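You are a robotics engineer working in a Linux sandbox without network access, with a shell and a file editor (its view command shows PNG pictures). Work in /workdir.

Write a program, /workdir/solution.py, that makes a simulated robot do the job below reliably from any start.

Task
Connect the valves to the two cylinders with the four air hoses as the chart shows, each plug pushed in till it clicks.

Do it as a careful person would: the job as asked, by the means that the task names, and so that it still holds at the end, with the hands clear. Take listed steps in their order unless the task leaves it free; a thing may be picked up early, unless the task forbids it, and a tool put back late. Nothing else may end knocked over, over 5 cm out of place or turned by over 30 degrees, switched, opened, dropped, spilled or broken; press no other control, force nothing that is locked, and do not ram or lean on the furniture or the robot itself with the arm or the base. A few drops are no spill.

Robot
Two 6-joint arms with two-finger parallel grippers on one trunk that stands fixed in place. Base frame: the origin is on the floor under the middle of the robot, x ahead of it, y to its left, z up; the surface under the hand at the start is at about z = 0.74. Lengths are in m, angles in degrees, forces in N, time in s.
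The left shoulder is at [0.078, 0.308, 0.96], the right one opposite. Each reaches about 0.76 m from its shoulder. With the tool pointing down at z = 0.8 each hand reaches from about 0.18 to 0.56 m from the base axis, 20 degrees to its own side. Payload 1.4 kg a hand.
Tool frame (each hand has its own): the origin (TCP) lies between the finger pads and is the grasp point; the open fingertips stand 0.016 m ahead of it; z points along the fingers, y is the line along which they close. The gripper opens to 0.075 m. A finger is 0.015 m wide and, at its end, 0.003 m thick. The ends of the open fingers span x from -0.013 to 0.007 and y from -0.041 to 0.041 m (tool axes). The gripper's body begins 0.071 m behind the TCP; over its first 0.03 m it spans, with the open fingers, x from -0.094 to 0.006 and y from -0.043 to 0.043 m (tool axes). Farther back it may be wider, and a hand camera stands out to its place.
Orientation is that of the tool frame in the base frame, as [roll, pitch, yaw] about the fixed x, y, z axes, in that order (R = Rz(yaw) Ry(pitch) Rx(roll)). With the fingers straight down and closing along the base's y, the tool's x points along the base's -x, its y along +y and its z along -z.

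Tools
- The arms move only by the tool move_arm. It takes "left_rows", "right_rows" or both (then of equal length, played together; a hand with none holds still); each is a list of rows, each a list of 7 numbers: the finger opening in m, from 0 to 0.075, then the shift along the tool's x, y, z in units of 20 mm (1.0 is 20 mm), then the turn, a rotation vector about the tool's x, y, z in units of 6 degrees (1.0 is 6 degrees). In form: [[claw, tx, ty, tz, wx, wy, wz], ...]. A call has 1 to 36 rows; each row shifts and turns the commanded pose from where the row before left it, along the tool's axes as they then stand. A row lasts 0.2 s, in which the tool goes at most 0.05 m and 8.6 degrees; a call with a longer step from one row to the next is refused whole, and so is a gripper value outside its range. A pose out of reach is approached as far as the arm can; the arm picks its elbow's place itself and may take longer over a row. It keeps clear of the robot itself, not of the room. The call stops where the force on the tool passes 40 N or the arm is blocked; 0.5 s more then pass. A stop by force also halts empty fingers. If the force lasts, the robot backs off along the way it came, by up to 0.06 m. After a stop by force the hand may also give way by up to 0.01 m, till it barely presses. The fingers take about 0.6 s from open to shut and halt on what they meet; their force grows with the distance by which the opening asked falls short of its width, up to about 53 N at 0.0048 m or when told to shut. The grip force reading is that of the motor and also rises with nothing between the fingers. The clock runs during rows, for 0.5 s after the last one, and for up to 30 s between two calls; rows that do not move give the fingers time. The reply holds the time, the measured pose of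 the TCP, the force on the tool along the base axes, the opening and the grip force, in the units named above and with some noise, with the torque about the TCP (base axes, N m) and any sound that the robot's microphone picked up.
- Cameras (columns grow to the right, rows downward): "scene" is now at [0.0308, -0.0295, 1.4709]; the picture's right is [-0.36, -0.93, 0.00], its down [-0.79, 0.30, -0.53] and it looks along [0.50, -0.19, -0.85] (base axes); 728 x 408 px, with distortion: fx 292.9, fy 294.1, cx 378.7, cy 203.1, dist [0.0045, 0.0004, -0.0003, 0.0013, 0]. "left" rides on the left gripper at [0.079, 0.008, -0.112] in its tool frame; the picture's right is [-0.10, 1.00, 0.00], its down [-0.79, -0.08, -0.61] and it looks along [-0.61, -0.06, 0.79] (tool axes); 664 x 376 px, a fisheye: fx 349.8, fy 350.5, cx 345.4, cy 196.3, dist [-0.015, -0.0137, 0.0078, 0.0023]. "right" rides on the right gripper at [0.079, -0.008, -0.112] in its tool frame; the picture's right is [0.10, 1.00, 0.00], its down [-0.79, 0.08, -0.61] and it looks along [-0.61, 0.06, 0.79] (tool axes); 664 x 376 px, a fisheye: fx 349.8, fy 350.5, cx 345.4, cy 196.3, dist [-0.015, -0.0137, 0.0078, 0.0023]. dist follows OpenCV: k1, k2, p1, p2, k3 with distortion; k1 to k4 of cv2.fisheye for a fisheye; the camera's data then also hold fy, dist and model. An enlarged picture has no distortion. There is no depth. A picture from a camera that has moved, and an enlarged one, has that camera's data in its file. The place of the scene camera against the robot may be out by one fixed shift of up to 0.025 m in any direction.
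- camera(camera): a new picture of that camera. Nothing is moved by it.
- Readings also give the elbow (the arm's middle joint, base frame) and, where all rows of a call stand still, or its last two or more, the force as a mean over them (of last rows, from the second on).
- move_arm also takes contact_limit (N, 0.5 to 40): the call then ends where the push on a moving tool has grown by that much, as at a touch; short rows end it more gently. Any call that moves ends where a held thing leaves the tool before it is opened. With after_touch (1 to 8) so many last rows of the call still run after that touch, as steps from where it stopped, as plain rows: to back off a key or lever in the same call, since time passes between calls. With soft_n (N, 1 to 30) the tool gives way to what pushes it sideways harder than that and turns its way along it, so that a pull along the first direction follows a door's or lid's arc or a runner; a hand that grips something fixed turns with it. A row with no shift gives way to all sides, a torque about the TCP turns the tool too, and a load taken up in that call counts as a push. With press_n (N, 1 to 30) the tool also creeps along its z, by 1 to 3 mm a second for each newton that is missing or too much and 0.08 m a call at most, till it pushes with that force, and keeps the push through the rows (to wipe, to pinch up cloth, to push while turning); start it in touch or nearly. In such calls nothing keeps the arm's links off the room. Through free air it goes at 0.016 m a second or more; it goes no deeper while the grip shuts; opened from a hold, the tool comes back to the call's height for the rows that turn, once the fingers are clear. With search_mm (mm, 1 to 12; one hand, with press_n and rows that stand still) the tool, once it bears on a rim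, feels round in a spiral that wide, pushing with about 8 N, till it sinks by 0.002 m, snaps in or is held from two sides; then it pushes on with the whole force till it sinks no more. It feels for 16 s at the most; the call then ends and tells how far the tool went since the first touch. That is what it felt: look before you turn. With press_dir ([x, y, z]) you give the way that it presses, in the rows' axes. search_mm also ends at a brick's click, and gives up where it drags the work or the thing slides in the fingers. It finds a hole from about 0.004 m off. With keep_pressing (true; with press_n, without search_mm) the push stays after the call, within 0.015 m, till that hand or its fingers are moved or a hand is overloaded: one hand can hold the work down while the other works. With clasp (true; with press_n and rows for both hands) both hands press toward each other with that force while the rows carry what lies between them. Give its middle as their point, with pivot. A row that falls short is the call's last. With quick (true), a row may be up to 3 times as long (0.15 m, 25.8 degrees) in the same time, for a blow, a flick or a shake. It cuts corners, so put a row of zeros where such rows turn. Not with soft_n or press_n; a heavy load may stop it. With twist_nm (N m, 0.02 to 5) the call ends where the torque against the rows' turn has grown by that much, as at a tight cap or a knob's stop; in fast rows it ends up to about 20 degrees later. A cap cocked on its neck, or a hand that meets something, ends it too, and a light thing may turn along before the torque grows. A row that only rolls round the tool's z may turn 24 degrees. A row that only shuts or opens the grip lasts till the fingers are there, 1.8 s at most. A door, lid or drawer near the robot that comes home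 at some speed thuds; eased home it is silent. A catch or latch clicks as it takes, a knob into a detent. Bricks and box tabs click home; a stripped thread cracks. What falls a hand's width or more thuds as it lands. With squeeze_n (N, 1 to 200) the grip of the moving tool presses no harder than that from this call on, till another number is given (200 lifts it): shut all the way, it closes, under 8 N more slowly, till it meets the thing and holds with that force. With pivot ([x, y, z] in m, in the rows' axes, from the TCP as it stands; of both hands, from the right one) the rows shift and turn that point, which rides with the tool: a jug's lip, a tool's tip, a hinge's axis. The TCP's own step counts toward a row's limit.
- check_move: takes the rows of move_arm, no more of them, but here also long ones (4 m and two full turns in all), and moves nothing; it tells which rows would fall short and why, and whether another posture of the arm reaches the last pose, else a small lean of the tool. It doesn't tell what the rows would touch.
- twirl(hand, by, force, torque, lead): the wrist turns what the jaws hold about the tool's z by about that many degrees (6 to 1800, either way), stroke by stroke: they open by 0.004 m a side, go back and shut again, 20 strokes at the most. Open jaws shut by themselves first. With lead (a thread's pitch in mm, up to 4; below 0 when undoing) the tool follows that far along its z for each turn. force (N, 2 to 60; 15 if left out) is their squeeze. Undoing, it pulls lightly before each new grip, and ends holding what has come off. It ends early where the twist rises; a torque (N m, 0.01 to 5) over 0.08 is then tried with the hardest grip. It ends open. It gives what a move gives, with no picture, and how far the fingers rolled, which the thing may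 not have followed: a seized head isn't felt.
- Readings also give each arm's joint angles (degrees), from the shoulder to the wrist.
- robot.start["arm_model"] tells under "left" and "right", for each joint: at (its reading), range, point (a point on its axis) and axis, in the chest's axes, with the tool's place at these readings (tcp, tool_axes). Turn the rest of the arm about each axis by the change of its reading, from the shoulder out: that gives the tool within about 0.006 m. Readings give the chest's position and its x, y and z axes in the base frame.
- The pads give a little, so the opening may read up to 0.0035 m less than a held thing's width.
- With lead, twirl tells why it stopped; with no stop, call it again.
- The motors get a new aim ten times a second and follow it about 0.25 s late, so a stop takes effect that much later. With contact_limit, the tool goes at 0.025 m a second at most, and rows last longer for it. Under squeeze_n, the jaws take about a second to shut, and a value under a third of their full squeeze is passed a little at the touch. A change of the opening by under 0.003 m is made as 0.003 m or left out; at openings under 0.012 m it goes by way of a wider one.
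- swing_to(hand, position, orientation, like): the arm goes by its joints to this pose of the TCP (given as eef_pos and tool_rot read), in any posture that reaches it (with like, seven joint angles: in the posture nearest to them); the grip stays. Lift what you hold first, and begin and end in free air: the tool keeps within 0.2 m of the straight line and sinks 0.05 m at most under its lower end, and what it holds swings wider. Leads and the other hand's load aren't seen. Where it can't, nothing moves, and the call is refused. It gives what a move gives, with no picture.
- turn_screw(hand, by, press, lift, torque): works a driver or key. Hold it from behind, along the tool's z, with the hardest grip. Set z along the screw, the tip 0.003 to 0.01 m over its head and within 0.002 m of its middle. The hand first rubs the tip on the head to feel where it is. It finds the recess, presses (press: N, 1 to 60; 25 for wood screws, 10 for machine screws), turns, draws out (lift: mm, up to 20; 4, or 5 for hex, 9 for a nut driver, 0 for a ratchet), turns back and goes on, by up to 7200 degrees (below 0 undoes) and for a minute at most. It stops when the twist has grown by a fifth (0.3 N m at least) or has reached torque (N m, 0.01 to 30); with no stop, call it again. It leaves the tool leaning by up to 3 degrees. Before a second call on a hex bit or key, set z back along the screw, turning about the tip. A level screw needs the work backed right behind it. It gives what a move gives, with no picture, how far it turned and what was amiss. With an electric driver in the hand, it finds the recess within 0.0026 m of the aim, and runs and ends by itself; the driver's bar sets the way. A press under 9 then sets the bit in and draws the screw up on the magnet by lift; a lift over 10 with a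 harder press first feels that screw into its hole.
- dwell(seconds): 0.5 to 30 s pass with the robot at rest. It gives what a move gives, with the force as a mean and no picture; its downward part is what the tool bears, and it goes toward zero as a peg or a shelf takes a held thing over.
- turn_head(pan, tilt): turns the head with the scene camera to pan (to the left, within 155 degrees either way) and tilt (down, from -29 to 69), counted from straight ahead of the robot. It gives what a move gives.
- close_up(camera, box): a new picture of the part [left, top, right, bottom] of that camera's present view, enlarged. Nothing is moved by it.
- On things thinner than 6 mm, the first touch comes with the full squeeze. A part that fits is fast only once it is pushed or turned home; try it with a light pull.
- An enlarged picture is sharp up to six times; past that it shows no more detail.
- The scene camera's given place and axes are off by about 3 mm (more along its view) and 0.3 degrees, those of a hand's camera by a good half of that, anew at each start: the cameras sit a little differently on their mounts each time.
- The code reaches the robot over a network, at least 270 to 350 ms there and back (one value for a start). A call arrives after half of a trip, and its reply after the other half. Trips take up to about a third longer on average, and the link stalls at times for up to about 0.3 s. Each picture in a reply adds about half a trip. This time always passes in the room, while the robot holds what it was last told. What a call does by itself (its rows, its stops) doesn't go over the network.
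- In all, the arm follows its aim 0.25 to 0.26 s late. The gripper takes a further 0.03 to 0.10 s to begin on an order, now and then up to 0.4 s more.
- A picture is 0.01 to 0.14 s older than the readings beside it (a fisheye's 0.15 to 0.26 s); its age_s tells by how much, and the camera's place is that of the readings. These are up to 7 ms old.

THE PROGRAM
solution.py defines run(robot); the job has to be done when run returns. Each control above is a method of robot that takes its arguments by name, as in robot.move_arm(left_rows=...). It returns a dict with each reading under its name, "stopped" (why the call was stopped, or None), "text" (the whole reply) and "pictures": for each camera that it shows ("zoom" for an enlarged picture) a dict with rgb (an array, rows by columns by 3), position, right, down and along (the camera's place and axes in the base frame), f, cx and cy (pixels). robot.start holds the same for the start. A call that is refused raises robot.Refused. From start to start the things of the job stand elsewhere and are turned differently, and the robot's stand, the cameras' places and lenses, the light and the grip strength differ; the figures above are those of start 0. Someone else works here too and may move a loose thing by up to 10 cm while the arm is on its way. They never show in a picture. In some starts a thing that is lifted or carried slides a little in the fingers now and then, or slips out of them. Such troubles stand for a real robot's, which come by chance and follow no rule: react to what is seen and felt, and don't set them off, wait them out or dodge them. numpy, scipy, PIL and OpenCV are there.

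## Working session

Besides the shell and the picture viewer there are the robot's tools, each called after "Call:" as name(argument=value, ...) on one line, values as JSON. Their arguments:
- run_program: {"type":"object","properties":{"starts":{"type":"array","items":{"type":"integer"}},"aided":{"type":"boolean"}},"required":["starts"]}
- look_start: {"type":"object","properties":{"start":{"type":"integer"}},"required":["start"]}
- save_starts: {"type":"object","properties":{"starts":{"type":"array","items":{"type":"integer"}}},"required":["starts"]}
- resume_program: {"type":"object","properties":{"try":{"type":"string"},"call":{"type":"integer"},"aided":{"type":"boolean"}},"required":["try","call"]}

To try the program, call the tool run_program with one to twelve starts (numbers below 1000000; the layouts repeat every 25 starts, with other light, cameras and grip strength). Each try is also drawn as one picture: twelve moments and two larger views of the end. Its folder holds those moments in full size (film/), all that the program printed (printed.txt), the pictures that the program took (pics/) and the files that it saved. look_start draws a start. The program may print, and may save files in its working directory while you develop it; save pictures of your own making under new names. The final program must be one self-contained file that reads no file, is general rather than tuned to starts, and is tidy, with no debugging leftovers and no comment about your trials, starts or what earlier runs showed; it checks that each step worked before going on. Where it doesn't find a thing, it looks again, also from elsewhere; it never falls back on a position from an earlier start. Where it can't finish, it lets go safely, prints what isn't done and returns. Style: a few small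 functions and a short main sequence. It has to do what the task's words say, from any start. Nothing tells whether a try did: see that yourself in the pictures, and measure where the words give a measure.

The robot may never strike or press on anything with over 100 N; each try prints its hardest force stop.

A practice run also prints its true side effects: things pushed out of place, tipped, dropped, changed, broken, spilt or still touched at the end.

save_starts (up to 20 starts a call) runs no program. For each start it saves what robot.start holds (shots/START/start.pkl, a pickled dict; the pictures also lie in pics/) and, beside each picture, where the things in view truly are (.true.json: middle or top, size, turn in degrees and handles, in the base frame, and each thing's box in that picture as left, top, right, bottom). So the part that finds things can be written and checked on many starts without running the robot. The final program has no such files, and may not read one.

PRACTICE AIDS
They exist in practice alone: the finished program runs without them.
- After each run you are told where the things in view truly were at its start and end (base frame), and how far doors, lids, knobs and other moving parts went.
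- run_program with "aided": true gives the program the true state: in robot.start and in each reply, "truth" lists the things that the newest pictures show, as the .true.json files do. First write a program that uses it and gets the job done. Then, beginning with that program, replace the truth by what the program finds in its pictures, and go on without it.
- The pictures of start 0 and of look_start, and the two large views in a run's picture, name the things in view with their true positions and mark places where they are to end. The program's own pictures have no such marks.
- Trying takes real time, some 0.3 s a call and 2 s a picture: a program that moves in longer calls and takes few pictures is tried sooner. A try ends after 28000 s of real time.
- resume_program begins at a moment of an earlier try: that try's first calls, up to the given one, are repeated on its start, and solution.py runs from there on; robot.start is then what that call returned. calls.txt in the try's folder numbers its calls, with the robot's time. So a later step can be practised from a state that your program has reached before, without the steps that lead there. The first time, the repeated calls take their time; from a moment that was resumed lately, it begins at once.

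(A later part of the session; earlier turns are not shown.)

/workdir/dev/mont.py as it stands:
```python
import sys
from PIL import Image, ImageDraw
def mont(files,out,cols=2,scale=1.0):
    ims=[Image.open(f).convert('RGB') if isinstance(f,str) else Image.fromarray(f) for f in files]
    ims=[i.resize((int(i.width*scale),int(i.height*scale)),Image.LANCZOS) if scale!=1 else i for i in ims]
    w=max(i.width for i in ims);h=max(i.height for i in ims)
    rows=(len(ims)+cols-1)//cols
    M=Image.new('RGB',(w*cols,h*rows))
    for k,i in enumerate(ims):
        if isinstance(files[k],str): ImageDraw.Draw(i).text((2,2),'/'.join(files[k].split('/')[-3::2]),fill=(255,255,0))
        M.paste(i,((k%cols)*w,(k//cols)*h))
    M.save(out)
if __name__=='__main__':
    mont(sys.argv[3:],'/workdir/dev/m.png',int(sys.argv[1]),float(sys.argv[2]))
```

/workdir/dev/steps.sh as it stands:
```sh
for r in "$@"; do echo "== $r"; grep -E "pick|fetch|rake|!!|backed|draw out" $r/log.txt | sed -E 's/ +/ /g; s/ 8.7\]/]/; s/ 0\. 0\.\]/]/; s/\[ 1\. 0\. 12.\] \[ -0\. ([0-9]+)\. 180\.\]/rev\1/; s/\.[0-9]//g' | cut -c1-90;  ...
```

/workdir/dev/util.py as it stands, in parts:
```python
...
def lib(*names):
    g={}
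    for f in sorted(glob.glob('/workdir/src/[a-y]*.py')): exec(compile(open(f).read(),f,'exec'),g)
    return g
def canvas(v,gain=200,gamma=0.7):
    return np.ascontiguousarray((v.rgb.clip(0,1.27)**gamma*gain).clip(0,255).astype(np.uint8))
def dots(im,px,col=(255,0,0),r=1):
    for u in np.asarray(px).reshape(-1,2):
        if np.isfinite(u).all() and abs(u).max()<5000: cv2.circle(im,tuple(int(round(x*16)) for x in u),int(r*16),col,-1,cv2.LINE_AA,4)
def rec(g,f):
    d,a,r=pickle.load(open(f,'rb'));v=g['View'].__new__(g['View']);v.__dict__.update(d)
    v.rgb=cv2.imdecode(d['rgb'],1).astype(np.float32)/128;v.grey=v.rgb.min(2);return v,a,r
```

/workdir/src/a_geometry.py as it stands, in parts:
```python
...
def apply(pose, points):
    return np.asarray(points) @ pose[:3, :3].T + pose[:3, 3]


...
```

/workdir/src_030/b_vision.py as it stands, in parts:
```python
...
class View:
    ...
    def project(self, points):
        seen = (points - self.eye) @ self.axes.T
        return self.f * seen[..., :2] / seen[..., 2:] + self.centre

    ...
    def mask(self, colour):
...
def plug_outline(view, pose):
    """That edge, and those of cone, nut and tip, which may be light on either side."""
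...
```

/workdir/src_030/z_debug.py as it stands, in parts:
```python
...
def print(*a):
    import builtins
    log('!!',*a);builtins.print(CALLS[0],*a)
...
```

Call:
run_program(starts=[134,138,145,152,193,100,108,114,123,101,105,107])

```text
start 134: the program ran to its end; ended at 908 s after 394 calls; force stops 0; side effects: none; picture: runs/033_start134/film.png
truly, at the start (base frame, m): blue air hose middle [0.52, 0.41, 0.744]; blue hose plug middle [0.35, 0.345, 0.749], turned 134.0 degrees; blue hose plug middle [0.698, 0.371, 0.749], turned -126.0 degrees; black air hose middle [0.595, -0.294, 0.744]; black hose plug middle [0.413, -0.274, 0.749], turned 61.0 degrees; black hose plug middle [0.756, -0.21, 0.749], turned -39.0 degrees; yellow air hose middle [0.497, 0.534, 0.744]; yellow hose plug middle [0.316, 0.506, 0.749], turned 122.0 degrees; yellow hose plug middle [0.662, 0.457, 0.749], turned -138.0 degrees; red air hose middle [0.587, -0.396, 0.744]; red hose plug middle [0.405, -0.397, 0.749], turned 67.0 degrees; red hose plug middle [0.739, -0.295, 0.749], turned -33.0 degrees
truly, at the end (base frame, m): blue air hose middle [0.372, 0.23, 0.767]; blue hose plug middle [0.467, 0.135, 0.782], turned -90.0 degrees; blue hose plug middle [0.467, 0.325, 0.782], turned -90.0 degrees; black air hose middle [0.366, 0.152, 0.769]; black hose plug middle [0.467, 0.22, 0.782], turned -90.0 degrees; black hose plug middle [0.467, 0.085, 0.782], turned -90.0 degrees; yellow air hose middle [0.378, -0.078, 0.771]; yellow hose plug middle [0.467, -0.19, 0.782], turned -90.0 degrees; yellow hose plug middle [0.467, 0.035, 0.782], turned -90.0 degrees; red air hose middle [0.364, -0.058, 0.764]; red hose plug middle [0.467, -0.015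, 0.782], turned -90.0 degrees; red hose plug middle [0.467, -0.1, 0.782], turned -90.0 degrees; gauge beam middle [0.498, -0.728, 0.748], turned 0.0 degrees
113 The black hose: the black plug is not where it was.
120 The black hose: the black plug is not where it was.
187 The black hose: it slipped out of the fingers.
394 All eight plugs clicked in.

start 138: the program ran to its end; ended at 843 s after 358 calls; force stops 0; side effects: none; picture: runs/033_start138/film.png
truly, at the start (base frame, m): blue air hose middle [0.562, 0.292, 0.744]; blue hose plug middle [0.39, 0.231, 0.749], turned 133.0 degrees; blue hose plug middle [0.739, 0.247, 0.749], turned -127.0 degrees; black air hose middle [0.595, -0.371, 0.744]; black hose plug middle [0.435, -0.283, 0.749], turned 38.0 degrees; black hose plug middle [0.777, -0.355, 0.749], turned -62.0 degrees; yellow air hose middle [0.493, 0.385, 0.744]; yellow hose plug middle [0.319, 0.33, 0.749], turned 131.0 degrees; yellow hose plug middle [0.669, 0.335, 0.749], turned -129.0 degrees; red air hose middle [0.508, -0.507, 0.744]; red hose plug middle [0.337, -0.442, 0.749], turned 46.0 degrees; red hose plug middle [0.686, -0.467, 0.749], turned -54.0 degrees
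truly, at the end (base frame, m): blue air hose middle [0.372, 0.129, 0.767]; blue hose plug middle [0.467, 0.035, 0.782], turned -90.0 degrees; blue hose plug middle [0.467, 0.225, 0.782], turned -90.0 degrees; black air hose middle [0.366, 0.052, 0.768]; black hose plug middle [0.467, 0.12, 0.782], turned -90.0 degrees; black hose plug middle [0.467, -0.015, 0.782], turned -90.0 degrees; yellow air hose middle [0.378, -0.178, 0.772]; yellow hose plug middle [0.467, -0.29, 0.782], turned -90.0 degrees; yellow hose plug middle [0.467, -0.065, 0.782], turned -90.0 degrees; red air hose middle [0.363, -0.157, 0.766]; red hose plug middle [0.467, -0.115, 0.782], turned -91.0 degrees; red hose plug middle [0.467, -0.2, 0.782], turned -90.0 degrees
358 All eight plugs clicked in.

start 145: the program ran to its end; ended at 877 s after 381 calls; force stops 0; side effects: none; picture: runs/033_start145/film.png
truly, at the start (base frame, m): blue air hose middle [0.57, 0.268, 0.744]; blue hose plug middle [0.396, 0.211, 0.749], turned 131.0 degrees; blue hose plug middle [0.745, 0.22, 0.749], turned -129.0 degrees; black air hose middle [0.575, -0.435, 0.746]; black hose plug middle [0.414, -0.359, 0.749], turned 40.0 degrees; black hose plug middle [0.759, -0.418, 0.749], turned -60.0 degrees; yellow air hose middle [0.47, 0.421, 0.744]; yellow hose plug middle [0.305, 0.344, 0.749], turned 138.0 degrees; yellow hose plug middle [0.651, 0.392, 0.749], turned -122.0 degrees; red air hose middle [0.489, -0.514, 0.744]; red hose plug middle [0.314, -0.466, 0.749], turned 51.0 degrees; red hose plug middle [0.663, -0.457, 0.749], turned -48.0 degrees; hose chart middle [0.738, -0.092, 0.873], turned -82.0 degrees
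truly, at the end (base frame, m): blue air hose middle [0.372, 0.13, 0.768]; blue hose plug middle [0.467, 0.035, 0.782], turned -90.0 degrees; blue hose plug middle [0.467, 0.225, 0.782], turned -90.0 degrees; black air hose middle [0.367, 0.064, 0.774]; black hose plug middle [0.467, 0.12, 0.782], turned -90.0 degrees; black hose plug middle [0.467, -0.015, 0.782], turned -90.0 degrees; yellow air hose middle [0.378, -0.178, 0.772]; yellow hose plug middle [0.467, -0.29, 0.782], turned -90.0 degrees; yellow hose plug middle [0.467, -0.065, 0.782], turned -90.0 degrees; red air hose middle [0.364, -0.157, 0.765]; red hose plug middle [0.467, -0.115, 0.782], turned -91.0 degrees; red hose plug middle [0.467, -0.2, 0.782], turned -90.0 degrees
71 The blue hose: it slipped out of the fingers.
381 All eight plugs clicked in.

start 152: the program ran to its end; ended at 804 s after 345 calls; force stops 0; side effects: none; picture: runs/033_start152/film.png
truly, at the start (base frame, m): blue air hose middle [0.592, 0.273, 0.746]; blue hose plug middle [0.441, 0.177, 0.749], turned 148.0 degrees; blue hose plug middle [0.772, 0.258, 0.749], turned -120.0 degrees; black air hose middle [0.47, -0.384, 0.75]; black hose plug middle [0.319, -0.284, 0.749], turned 33.0 degrees; black hose plug middle [0.653, -0.385, 0.749], turned -67.0 degrees; yellow air hose middle [0.519, 0.256, 0.744]; yellow hose plug middle [0.352, 0.192, 0.749], turned 137.0 degrees; yellow hose plug middle [0.695, 0.209, 0.749], turned -128.0 degrees; red air hose middle [0.597, -0.464, 0.744]; red hose plug middle [0.431, -0.389, 0.749], turned 42.0 degrees; red hose plug middle [0.777, -0.436, 0.749], turned -58.0 degrees
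truly, at the end (base frame, m): blue air hose middle [0.372, 0.079, 0.769]; blue hose plug middle [0.467, -0.015, 0.782], turned -90.0 degrees; blue hose plug middle [0.467, 0.175, 0.782], turned -90.0 degrees; black air hose middle [0.365, 0.004, 0.777]; black hose plug middle [0.467, 0.07, 0.782], turned -90.0 degrees; black hose plug middle [0.467, -0.065, 0.782], turned -89.0 degrees; yellow air hose middle [0.378, -0.227, 0.772]; yellow hose plug middle [0.467, -0.34, 0.782], turned -90.0 degrees; yellow hose plug middle [0.467, -0.115, 0.782], turned -90.0 degrees; red air hose middle [0.364, -0.206, 0.765]; red hose plug middle [0.467, -0.165, 0.782], turned -91.0 degrees; red hose plug middle [0.467, -0.25, 0.782], turned -90.0 degrees
345 All eight plugs clicked in.

start 193: the program ran to its end; ended at 861 s after 362 calls; force stops 0; side effects: none; picture: runs/033_start193/film.png
truly, at the start (base frame, m): blue air hose middle [0.513, 0.284, 0.744]; blue hose plug middle [0.335, 0.24, 0.749], turned 128.0 degrees; blue hose plug middle [0.689, 0.229, 0.749], turned -129.0 degrees; black air hose middle [0.576, -0.372, 0.744]; black hose plug middle [0.421, -0.275, 0.749], turned 35.0 degrees; black hose plug middle [0.758, -0.367, 0.749], turned -65.0 degrees; yellow air hose middle [0.566, 0.32, 0.747]; yellow hose plug middle [0.443, 0.2, 0.749], turned 166.0 degrees; yellow hose plug middle [0.74, 0.312, 0.749], turned -120.0 degrees; red air hose middle [0.549, -0.52, 0.744]; red hose plug middle [0.369, -0.495, 0.749], turned 59.0 degrees; red hose plug middle [0.714, -0.442, 0.749], turned -41.0 degrees
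truly, at the end (base frame, m): blue air hose middle [0.372, 0.13, 0.77]; blue hose plug middle [0.467, 0.035, 0.782], turned -90.0 degrees; blue hose plug middle [0.467, 0.225, 0.781], turned -90.0 degrees; black air hose middle [0.367, 0.052, 0.766]; black hose plug middle [0.467, 0.12, 0.782], turned -91.0 degrees; black hose plug middle [0.467, -0.015, 0.782], turned -89.0 degrees; yellow air hose middle [0.378, -0.177, 0.773]; yellow hose plug middle [0.467, -0.29, 0.782], turned -90.0 degrees; yellow hose plug middle [0.467, -0.065, 0.782], turned -90.0 degrees; red air hose middle [0.364, -0.157, 0.766]; red hose plug middle [0.467, -0.115, 0.782], turned -90.0 degrees; red hose plug middle [0.467, -0.2, 0.782], turned -90.0 degrees
362 All eight plugs clicked in.

start 100: the program ran to its end; ended at 1009 s after 418 calls; force stops 0; side effects: none; picture: runs/033_start100/film.png
truly, at the start (base frame, m): blue air hose middle [0.582, 0.168, 0.747]; blue hose plug middle [0.408, 0.113, 0.749], turned 134.0 degrees; blue hose plug middle [0.756, 0.138, 0.749], turned -126.0 degrees; black air hose middle [0.569, -0.488, 0.744]; black hose plug middle [0.387, -0.47, 0.749], turned 61.0 degrees; yellow air hose middle [0.53, 0.297, 0.744]; yellow hose plug middle [0.379, 0.195, 0.749], turned 147.0 degrees; yellow hose plug middle [0.713, 0.298, 0.749], turned -113.0 degrees; red air hose middle [0.481, -0.556, 0.744]; red hose plug middle [0.319, -0.473, 0.749], turned 39.0 degrees; red hose plug middle [0.662, -0.537, 0.749], turned -60.0 degrees; hose chart middle [0.7, -0.125, 0.873], turned -96.0 degrees
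truly, at the end (base frame, m): blue air hose middle [0.446, 0.095, 0.764]; blue hose plug middle [0.467, -0.015, 0.782], turned -90.0 degrees; black air hose middle [0.366, 0.002, 0.769]; black hose plug middle [0.467, 0.07, 0.782], turned -91.0 degrees; black hose plug middle [0.467, -0.065, 0.782], turned -89.0 degrees; yellow air hose middle [0.378, -0.228, 0.772]; yellow hose plug middle [0.467, -0.34, 0.782], turned -90.0 degrees; yellow hose plug middle [0.467, -0.115, 0.782], turned -90.0 degrees; red air hose middle [0.364, -0.207, 0.765]; red hose plug middle [0.467, -0.165, 0.782], turned -91.0 degrees; red hose plug middle [0.467, -0.25, 0.782], turned -90.0 degrees
68 The blue hose: it is caught on something and isn't forced.
78 The blue hose: it is caught on something and isn't forced.
88 The blue hose: it is caught on something and isn't forced.
98 The blue hose: it is caught on something and isn't forced.
108 The blue hose: it is caught on something and isn't forced.
367 The blue hose: it is caught on something and isn't forced.
377 The blue hose: it is caught on something and isn't forced.
387 The blue hose: it is caught on something and isn't forced.
397 The blue hose: it is caught on something and isn't forced.
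407 The blue hose: it is caught on something and isn't forced.
418 Not done: no hose in port A.

start 108: the program ran to its end; ended at 1803 s after 774 calls; force stops 0; side effects: none; picture: runs/033_start108/film.png
truly, at the start (base frame, m): blue air hose middle [0.572, 0.334, 0.744]; blue hose plug middle [0.41, 0.249, 0.749], turned 141.0 degrees; blue hose plug middle [0.753, 0.315, 0.749], turned -119.0 degrees; black air hose middle [0.531, -0.223, 0.747]; black hose plug middle [0.376, -0.138, 0.749], turned 34.0 degrees; black hose plug middle [0.713, -0.229, 0.749], turned -65.0 degrees; yellow air hose middle [0.471, 0.459, 0.744]; yellow hose plug middle [0.308, 0.376, 0.749], turned 140.0 degrees; yellow hose plug middle [0.652, 0.438, 0.749], turned -120.0 degrees; red air hose middle [0.58, -0.431, 0.744]; red hose plug middle [0.399, -0.412, 0.749], turned 61.0 degrees; red hose plug middle [0.742, -0.347, 0.749], turned -39.0 degrees
truly, at the end (base frame, m): blue air hose middle [0.372, 0.18, 0.769]; blue hose plug middle [0.467, 0.085, 0.782], turned -90.0 degrees; blue hose plug middle [0.467, 0.275, 0.782], turned -90.0 degrees; black air hose middle [0.429, -0.107, 0.75]; black hose plug middle [0.386, 0.054, 0.749], turned -21.0 degrees; black hose plug middle [0.575, -0.201, 0.75], turned -86.0 degrees; yellow air hose middle [0.378, -0.127, 0.772]; yellow hose plug middle [0.467, -0.24, 0.782], turned -91.0 degrees; yellow hose plug middle [0.467, -0.015, 0.782], turned -90.0 degrees; red air hose middle [0.364, -0.107, 0.765]; red hose plug middle [0.467, -0.065, 0.782], turned -91.0 degrees; red hose plug middle [0.467, -0.151, 0.782], turned -89.0 degrees; gauge beam middle [0.498, -0.778, 0.748], turned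 0.0 degrees
774 Not done: no hose in port B, 2.

start 114: the program ran to its end; ended at 1834 s after 794 calls; force stops 0; side effects: none; picture: runs/033_start114/film.png
truly, at the start (base frame, m): blue air hose middle [0.581, 0.284, 0.744]; blue hose plug middle [0.418, 0.203, 0.749], turned 140.0 degrees; blue hose plug middle [0.762, 0.262, 0.749], turned -120.0 degrees; black air hose middle [0.587, -0.268, 0.747]; black hose plug middle [0.419, -0.22, 0.749], turned 39.0 degrees; black hose plug middle [0.762, -0.287, 0.749], turned -61.0 degrees; yellow air hose middle [0.547, 0.397, 0.744]; yellow hose plug middle [0.369, 0.357, 0.749], turned 126.0 degrees; yellow hose plug middle [0.717, 0.331, 0.749], turned -134.0 degrees; red air hose middle [0.515, -0.46, 0.744]; red hose plug middle [0.335, -0.432, 0.749], turned 58.0 degrees; red hose plug middle [0.681, -0.385, 0.749], turned -42.0 degrees; hose chart middle [0.705, 0.001, 0.873], turned -83.0 degrees
truly, at the end (base frame, m): blue air hose middle [0.372, 0.13, 0.768]; blue hose plug middle [0.467, 0.035, 0.782], turned -90.0 degrees; blue hose plug middle [0.467, 0.225, 0.782], turned -90.0 degrees; black air hose middle [0.449, -0.153, 0.75]; black hose plug middle [0.382, 0.009, 0.749], turned -19.0 degrees; black hose plug middle [0.576, -0.268, 0.749], turned -84.0 degrees; yellow air hose middle [0.378, -0.177, 0.772]; yellow hose plug middle [0.467, -0.29, 0.782], turned -91.0 degrees; yellow hose plug middle [0.467, -0.065, 0.782], turned -90.0 degrees; red air hose middle [0.364, -0.157, 0.766]; red hose plug middle [0.467, -0.115, 0.782], turned -91.0 degrees; red hose plug middle [0.467, -0.2, 0.782], turned -89.0 degrees
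794 Not done: no hose in port B, 2.

start 123: the program ran to its end; ended at 1094 s after 482 calls; force stops 0; side effects: none; picture: runs/033_start123/film.png
truly, at the start (base frame, m): blue air hose middle [0.534, 0.301, 0.747]; blue hose plug middle [0.382, 0.209, 0.749], turned 147.0 degrees; blue hose plug middle [0.717, 0.305, 0.749], turned -114.0 degrees; black air hose middle [0.5, -0.267, 0.744]; black hose plug middle [0.342, -0.175, 0.749], turned 36.0 degrees; black hose plug middle [0.682, -0.257, 0.749], turned -63.0 degrees; yellow air hose middle [0.588, 0.403, 0.744]; yellow hose plug middle [0.42, 0.332, 0.749], turned 136.0 degrees; red air hose middle [0.55, -0.417, 0.744]; red hose plug middle [0.381, -0.348, 0.749], turned 45.0 degrees; red hose plug middle [0.728, -0.381, 0.749], turned -55.0 degrees
truly, at the end (base frame, m): blue air hose middle [0.434, 0.228, 0.771]; blue hose plug middle [0.466, 0.135, 0.782], turned -92.0 degrees; blue hose plug middle [0.574, 0.302, 0.75], turned -93.0 degrees; black air hose middle [0.366, 0.154, 0.78]; black hose plug middle [0.467, 0.22, 0.782], turned -91.0 degrees; black hose plug middle [0.467, 0.085, 0.782], turned -89.0 degrees; yellow air hose middle [0.378, -0.077, 0.773]; yellow hose plug middle [0.467, -0.19, 0.782], turned -90.0 degrees; yellow hose plug middle [0.467, 0.035, 0.782], turned -90.0 degrees; red air hose middle [0.364, -0.057, 0.765]; red hose plug middle [0.467, -0.015, 0.782], turned -91.0 degrees; red hose plug middle [0.467, -0.1, 0.782], turned -89.0 degrees; gauge beam middle [0.498, -0.728, 0.748], turned 0.0 degrees
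81 The blue hose: it is caught on something and isn't forced.
91 The blue hose: it is caught on something and isn't forced.
101 The blue hose: it is caught on something and isn't forced.
111 The blue hose: it is caught on something and isn't forced.
121 The blue hose: it is caught on something and isn't forced.
137 The black hose: it slipped out of the fingers.
273 The red hose: it slipped out of the fingers.
392 The yellow hose: the right arm can't reach the port.
431 The blue hose: it is caught on something and isn't forced.
441 The blue hose: it is caught on something and isn't forced.
451 The blue hose: it is caught on something and isn't forced.
461 The blue hose: it is caught on something and isn't forced.
471 The blue hose: it is caught on something and isn't forced.
482 Not done: no hose in port A.

start 101: the program ran to its end; ended at 826 s after 359 calls; force stops 0; side effects: none; picture: runs/033_start101/film.png
truly, at the start (base frame, m): blue air hose middle [0.584, 0.285, 0.744]; blue hose plug middle [0.412, 0.223, 0.749], turned 133.0 degrees; blue hose plug middle [0.761, 0.242, 0.749], turned -127.0 degrees; black air hose middle [0.594, -0.435, 0.744]; black hose plug middle [0.413, -0.417, 0.749], turned 61.0 degrees; yellow air hose middle [0.541, 0.397, 0.744]; yellow hose plug middle [0.36, 0.374, 0.749], turned 120.0 degrees; yellow hose plug middle [0.704, 0.315, 0.749], turned -140.0 degrees; red air hose middle [0.457, -0.494, 0.744]; red hose plug middle [0.309, -0.388, 0.749], turned 31.0 degrees; red hose plug middle [0.639, -0.501, 0.749], turned -69.0 degrees
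truly, at the end (base frame, m): blue air hose middle [0.372, 0.129, 0.767]; blue hose plug middle [0.467, 0.035, 0.782], turned -90.0 degrees; blue hose plug middle [0.467, 0.225, 0.782], turned -90.0 degrees; black air hose middle [0.366, 0.052, 0.769]; black hose plug middle [0.467, 0.12, 0.782], turned -91.0 degrees; black hose plug middle [0.467, -0.015, 0.782], turned -90.0 degrees; yellow air hose middle [0.378, -0.177, 0.773]; yellow hose plug middle [0.467, -0.29, 0.782], turned -90.0 degrees; yellow hose plug middle [0.467, -0.065, 0.782], turned -90.0 degrees; red air hose middle [0.364, -0.157, 0.765]; red hose plug middle [0.467, -0.115, 0.782], turned -90.0 degrees; red hose plug middle [0.467, -0.2, 0.782], turned -90.0 degrees
359 All eight plugs clicked in.

start 105: the program ran to its end; ended at 882 s after 387 calls; force stops 0; side effects: none; picture: runs/033_start105/film.png
truly, at the start (base frame, m): blue air hose middle [0.583, 0.408, 0.749]; blue hose plug middle [0.43, 0.313, 0.749], turned 146.0 degrees; blue hose plug middle [0.767, 0.406, 0.749], turned -114.0 degrees; black air hose middle [0.566, -0.324, 0.744]; black hose plug middle [0.398, -0.254, 0.749], turned 44.0 degrees; black hose plug middle [0.745, -0.289, 0.749], turned -56.0 degrees; yellow air hose middle [0.49, 0.507, 0.744]; yellow hose plug middle [0.314, 0.459, 0.749], turned 128.0 degrees; yellow hose plug middle [0.663, 0.449, 0.749], turned -132.0 degrees; red air hose middle [0.513, -0.421, 0.744]; red hose plug middle [0.336, -0.376, 0.749], turned 52.0 degrees; red hose plug middle [0.685, -0.361, 0.749], turned -47.0 degrees
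truly, at the end (base frame, m): blue air hose middle [0.372, 0.226, 0.773]; blue hose plug middle [0.467, 0.135, 0.782], turned -90.0 degrees; blue hose plug middle [0.467, 0.325, 0.782], turned -90.0 degrees; black air hose middle [0.366, 0.152, 0.772]; black hose plug middle [0.467, 0.22, 0.782], turned -90.0 degrees; black hose plug middle [0.467, 0.085, 0.782], turned -89.0 degrees; yellow air hose middle [0.378, -0.077, 0.772]; yellow hose plug middle [0.467, -0.19, 0.782], turned -90.0 degrees; yellow hose plug middle [0.467, 0.035, 0.782], turned -90.0 degrees; red air hose middle [0.364, -0.057, 0.765]; red hose plug middle [0.467, -0.015, 0.782], turned -91.0 degrees; red hose plug middle [0.467, -0.1, 0.782], turned -90.0 degrees; gauge beam middle [0.498, -0.728, 0.748], turned 0.0 degrees
387 All eight plugs clicked in.

start 107: the program ran to its end; ended at 782 s after 331 calls; force stops 0; side effects: none; picture: runs/033_start107/film.png
truly, at the start (base frame, m): blue air hose middle [0.491, 0.178, 0.744]; blue hose plug middle [0.34, 0.075, 0.749], turned 147.0 degrees; blue hose plug middle [0.672, 0.181, 0.749], turned -112.0 degrees; black air hose middle [0.608, -0.484, 0.744]; black hose plug middle [0.436, -0.423, 0.749], turned 47.0 degrees; black hose plug middle [0.785, -0.439, 0.749], turned -53.0 degrees; yellow air hose middle [0.461, 0.295, 0.744]; yellow hose plug middle [0.311, 0.191, 0.749], turned 148.0 degrees; yellow hose plug middle [0.643, 0.298, 0.749], turned -112.0 degrees; red air hose middle [0.497, -0.559, 0.744]; red hose plug middle [0.324, -0.499, 0.749], turned 48.0 degrees; red hose plug middle [0.678, -0.521, 0.749], turned -58.0 degrees
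truly, at the end (base frame, m): blue air hose middle [0.371, 0.081, 0.768]; blue hose plug middle [0.467, -0.015, 0.782], turned -90.0 degrees; blue hose plug middle [0.467, 0.175, 0.782], turned -90.0 degrees; black air hose middle [0.366, 0.002, 0.77]; black hose plug middle [0.467, 0.07, 0.782], turned -91.0 degrees; black hose plug middle [0.467, -0.065, 0.782], turned -89.0 degrees; yellow air hose middle [0.378, -0.228, 0.771]; yellow hose plug middle [0.467, -0.34, 0.782], turned -90.0 degrees; yellow hose plug middle [0.467, -0.115, 0.782], turned -90.0 degrees; red air hose middle [0.364, -0.207, 0.764]; red hose plug middle [0.467, -0.165, 0.782], turned -91.0 degrees; red hose plug middle [0.467, -0.25, 0.782], turned -90.0 degrees
331 All eight plugs clicked in.
```

```bash
cd /workdir; awk '$1>=109 && $1<=136' runs/033_start134/log.txt | cut -c1-130; echo; awk '$1>=372 && $1<=396' runs/033_start123/log.txt | grep -v creep | cut -c1-150; sh dev/steps.sh runs/033_start105 | grep -v 'rev15'; sh dev/steps.sh runs/033_start108 | sed -n 5,9p; python3 - <<'EOF'
import sys;sys.path.insert(0,'dev')
from util import *
g=lib();globals().update(g)
ims=[]
for f in sorted(glob.glob('runs/033_start134/rec_01[12]*loose*')):
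    v,a,r=rec(g,f);im=canvas(v);im[v.mask('black')]+=np.uint8((0,40,0));dots(im,v.project(apply(r[0],plug_outline(v,r[0])[0])));ims.append(im);print(f,r[1])
ims.append(cv2.imread(sorted(glob.glob('runs/033_start134/table_011*'))[0])[30:406,400:1064,::-1])
ims.append(cv2.imread(sorted(glob.glob('runs/033_start108/table_01*'))[-1])[30:406,400:1064,::-1])
mont(ims,'dev/m.png',3,0.8)
EOF
```

```text
109 pick black right [-151.8    3.9    8.7] [100.   0.   0.] fwd for B
111   loose [-147.8   -6.7   28.3] [99.  -7.1  0. ] 67
113   loose [-149.    -2.9   20. ] [107.9 -19.6   0. ] 45
113 !! The black hose: the black plug is not where it was.
116 pick black right [-151.8    3.9    8.7] [100.   0.   0.] fwd for B
118   loose [-148.5   -5.6   28.2] [99.1 -7.5  0. ] 67
120   loose [-146.9  -10.8   25.1] [101.9  -3.5  -0. ] 41
120 !! The black hose: the black plug is not where it was.
123 fetch black left [-143.6  -35.1    8.7] [100.9   0.    0. ] 0.04
126   down [ -3.4  -1.4 -12.1] [ 0.2 -0.4  0.2] 12.5 [-1.1  0.   8.8]
127   gap 0.0046 [ 0.1 -0.2  0.5]
127   lay [-165.   -40.     8.7] [50.  0.  0.] 0.081
133 pick black right [-148.9   -5.     8.7] [60.  0.  0.] fwd for B
135   loose [-145.4    0.6    8.8] [58.1 -0.5 -0. ] 149

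372   loose [-160.4   10.1   13.5] [57.6 -5.6  0. ] 126
375   down [ 0.8  0.8 -0.6] [-0.2  0.  -0. ] 0.1 [-1.1 -0.5 -0.1]
376   gap 0.0146 [-1.3  0.2  0. ]
377   backed out
379   port 3 [0.8 0.9 4.9] [-1.6 -2.6  3.3] 327
380   held [-2.9 -1.   0.8] [ -0.4 -20.8  -0. ] 114 0.0146
384   port 3 [2.4 0.2 2.9] [-1.6 -2.2  2.5] 320
385   held [-2.  -0.5  1. ] [ -0.3 -21.1  -0. ] 120 0.0146
385   port 3 [2.1 0.3 3.1] [-1.6 -2.2  2.6] 43
389   touch [ 5.8  0.5 -1.1] [0.  0.7 0.1] [-2.9 -1.9  0.4]
389   lay [-150.   -10.     8.7] [40.  0.  0.] 0.024
391      >> ["stopped in row 1 (right hand): the force on the tool changed by as much as was asked; the commanded pose now lies on the row's line, as 
392 !! The yellow hose: the right arm can't reach the port.
395 pick yellow left [-155.    -6.1    8.7] [55.  0.  0.] fwd for 3
== runs/033_start105
 18 pick blue left [-42 260] [-125.] rev27 for 1
 32 pick blue left [-156 11] [-105.] fwd for 1
 64 pick blue left [-55 302.] [30.] fwd for A
110 pick black right [-162 0] [100.] fwd for B
124 pick black left [-83 22] [35.] fwd for B
148 draw out [ 51 3 -11] [ 0 6 -0] [ 2 -0 -0]
169 pick black left [-99 -91] [-45.] fwd for 2
214 pick red right [-159 2] [100.] fwd for 4
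238 draw out [49 -6 -8] [-2 6. 1. ] [ 1 1 -0]
258 pick red right [ -64 -324] [-35.] fwd for C
305 pick yellow left [-153 13] [-100.] fwd for D
319 pick yellow right [-77 -19] [-30.] fwd for D
350 pick yellow right [-165 3] [60.] fwd for 3
387 !! All eight plugs clicked in.
 94 pick black right [ -96 -155] [125.] rev15 for B
108 pick black right [-165 2] [115.] fwd for B
122 pick black right [-102 40] [70.] fwd for B
136 pick black right [-103 42] [70.] fwd for B
150 pick black right [-104 39] [70.] fwd for B
runs/033_start134/rec_0111_find_loose_plug.pkl 66.53559708873229
runs/033_start134/rec_0113_find_loose_plug.pkl 45.18978123052812
runs/033_start134/rec_0118_find_loose_plug.pkl 66.84871218933523
runs/033_start134/rec_0120_find_loose_plug.pkl 41.250016218290156
```

View /workdir/dev/m.png

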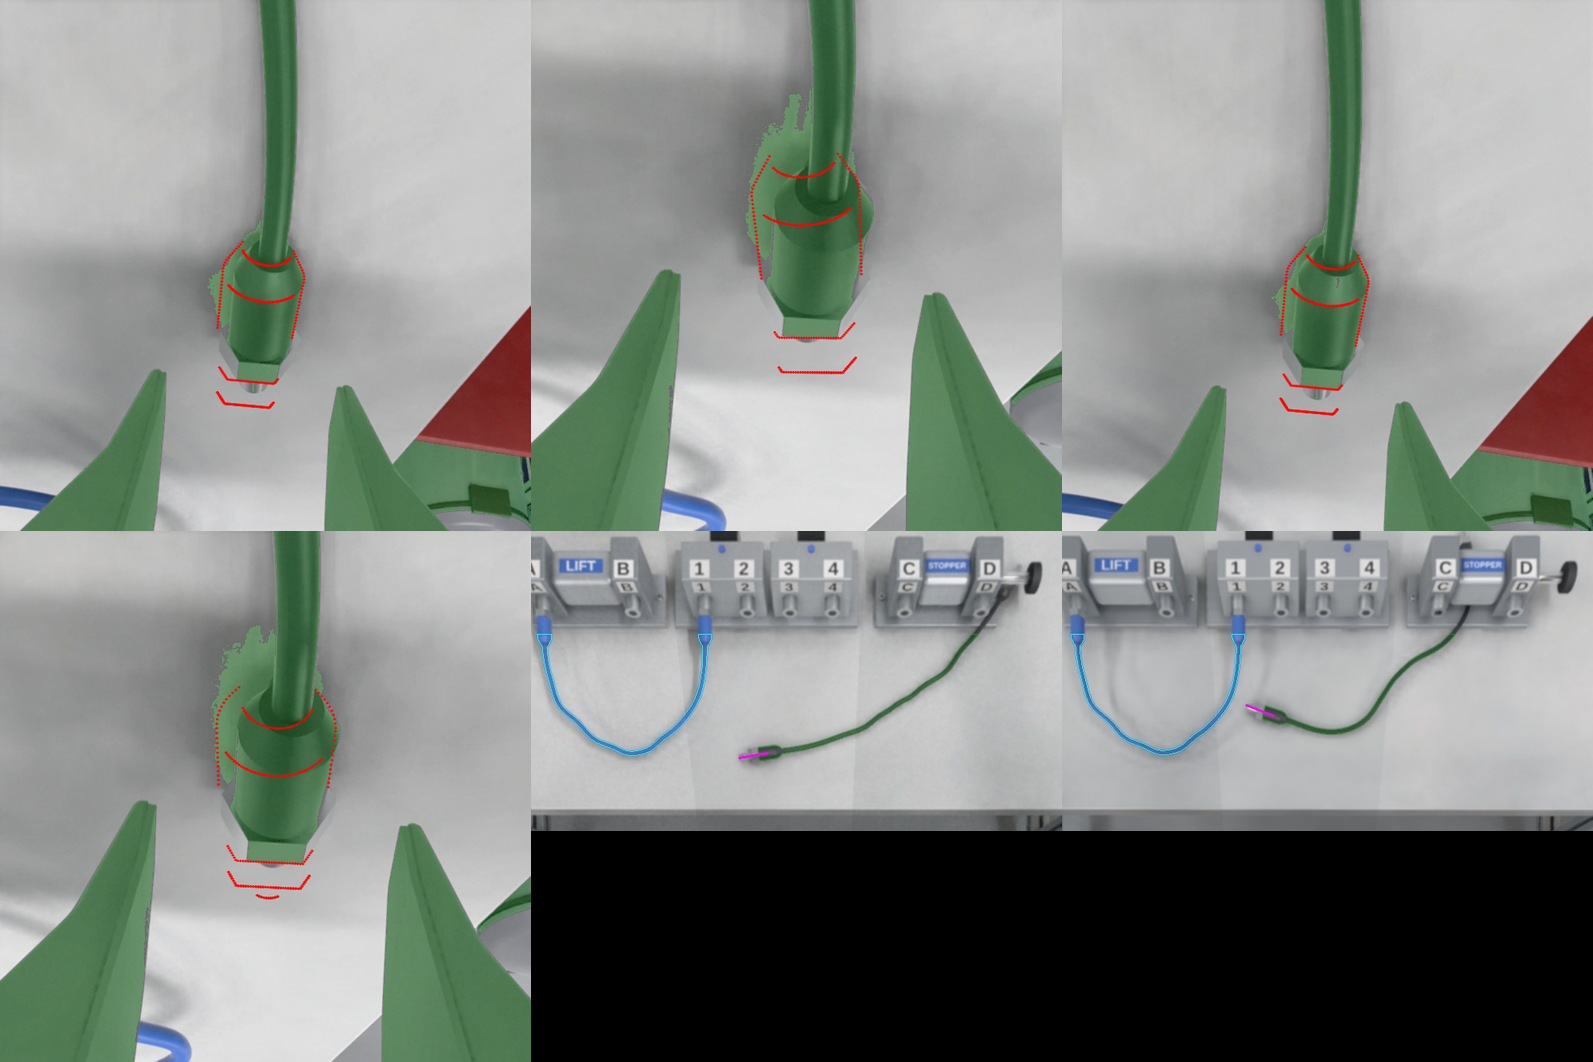

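```bash
cd /workdir && wc -l src/*.py && cat dev/build.sh && cat src/a_geometry.py
```

```text
  118 src/a_geometry.py
  283 src/b_vision.py
  144 src/c_arm.py
  135 src/d_table.py
  152 src/e_handling.py
  252 src/f_job.py
   37 src/z_debug.py
 1121 total
#!/bin/bash
# build.sh [final] [extra file]
cd /workdir
if [ "$1" = final ]; then cat src/[a-y]*.py | grep -v '#D$' > solution.py; else cat src/*.py $1 > solution.py; fi
python3 -c "import runpy;runpy.run_path('solution.py')" && wc -l solution.py
"""Connects the valves to the two cylinders with the four air hoses, as the chart shows.

The head camera reads the chart and maps the table. The hand cameras guide every grasp and
every insertion, by fitting the known shapes of plug and ports to their pictures.
Poses are 4 x 4 matrices; lengths are in m and angles in degrees.
"""
import collections
import itertools
import re

import cv2
import numpy as np
from numpy.linalg import inv, norm
from scipy import ndimage
from scipy.interpolate import interp1d
from scipy.sparse import csgraph
from scipy.spatial import cKDTree, distance
from scipy.spatial.transform import Rotation

# The rig (cylinders and valves): origin on the table below the middle of the port faces,
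# x into the ports, y to the left.
PORT_Y = {"A": 0.265, "B": 0.160, "1": 0.075, "2": 0.025,
          "3": -0.025, "4": -0.075, "C": -0.160, "D": -0.250}
PORT_Z, HOLE_R = 0.042, 0.00445
BLOCK_X, BLOCK_Z = 0.0164, 0.076
FRONT_LABEL = (0.010, 0.0546, 0.0727)       # half width, from z, to z
TOP_LABEL = (0.011, 0.0188, 0.0388)         # half width, from x, to x
RIG_BOXES = np.array([[(0.005, 0.100), (-0.285, 0.300), (0.000, 0.010)],     # base plates
                      [(0.016, 0.100), (-0.267, 0.282), (0.000, 0.078)],     # cylinders, valves
                      [(0.000, 0.020), (-0.260, 0.275), (0.032, 0.052)],     # ports
                      [(0.025, 0.057), (-0.322, 0.337), (0.026, 0.058)]])    # rods and knobs
SEATED_BOX = np.array([(-0.05, 0), (-0.009, 0.009), (-0.009, 0.009)])       # a plug in its port
TABLE_Z = 0.74

# A plug: origin at the middle of its coloured body, x toward the tip.
BODY_R, BODY_X = 0.008, 0.011
TAIL_R, TAIL_X = 0.0048, -0.017
NUT_R, NUT_X, NUT_ROLLS = 0.010, 0.019, (-30, -15, 0, 15)
STEM_R, TIP_X = 0.004, 0.033
LYING_Z, HOSE_R = 0.0087, 0.003
HOSE_SPAN = 0.29        # from plug to plug, when the hose lies in its own curve
HIDDEN = 0.10           # the longest stretch of a hose that a knob or a plug can hide
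COLOURS = ("blue", "black", "red", "yellow")

# The arms.
ROW_UNITS = np.repeat([0.02, np.radians(6)], 3)
STIFFNESS = np.array([70, 80, 80, 10, 10, 25])      # N m per radian, from the shoulder out
JOINT_SPARE = np.array([5, 5, 17, 5, 5, 3])
OPEN, CARRY_Z, SAFE_Z = 0.034, 0.07, 0.14
SNAG_N, PULL_N = 8, 4


# ---------------------------------------------------------------- geometry

def frame(position=(0, 0, 0), yaw=0.0, pitch=0.0, roll=0.0):
    pose = np.eye(4)
    pose[:3, :3] = Rotation.from_euler("ZYX", [yaw, pitch, roll], degrees=True).as_matrix()
    pose[:3, 3] = position
    return pose


def from_axes(position, axes):
    pose = np.eye(4)
    pose[:3, :3], pose[:3, 3] = np.transpose(axes), position
    return pose


def angles(pose):
    return Rotation.from_matrix(pose[:3, :3]).as_euler("ZYX", degrees=True)


def apply(pose, points):
    return np.asarray(points) @ pose[:3, :3].T + pose[:3, 3]


def shifted(pose, by):
    return from_axes(by, np.eye(3)) @ pose


def nudged(pose, step):
    """The pose after a shift and a rotation vector (radians) along its own axes."""
    return pose @ from_axes(step[:3], cv2.Rodrigues(step[3:])[0].T)


def step_between(start, end):
    change = inv(start) @ end
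    return np.r_[change[:3, 3], cv2.Rodrigues(change[:3, :3])[0].ravel()]


def unit(vector):
    return vector / norm(vector)


def wrap(angle):
    return (angle + 180) % 360 - 180


def grid(*axes):
    return np.stack(np.meshgrid(*axes, indexing="ij"), -1).reshape(-1, len(axes))


def span(reach, step):
    return np.arange(-round(reach / step), round(reach / step) + 1) * step


def ring(x, radius, count):
    turn = np.linspace(0, 2 * np.pi, count, endpoint=False)
    return np.c_[np.full(count, x), radius * np.cos(turn), radius * np.sin(turn)]


def raised(pose, height):
    return shifted(pose, (0, 0, height))


def port_pose(name):
    return frame((0, PORT_Y[name], PORT_Z))
```

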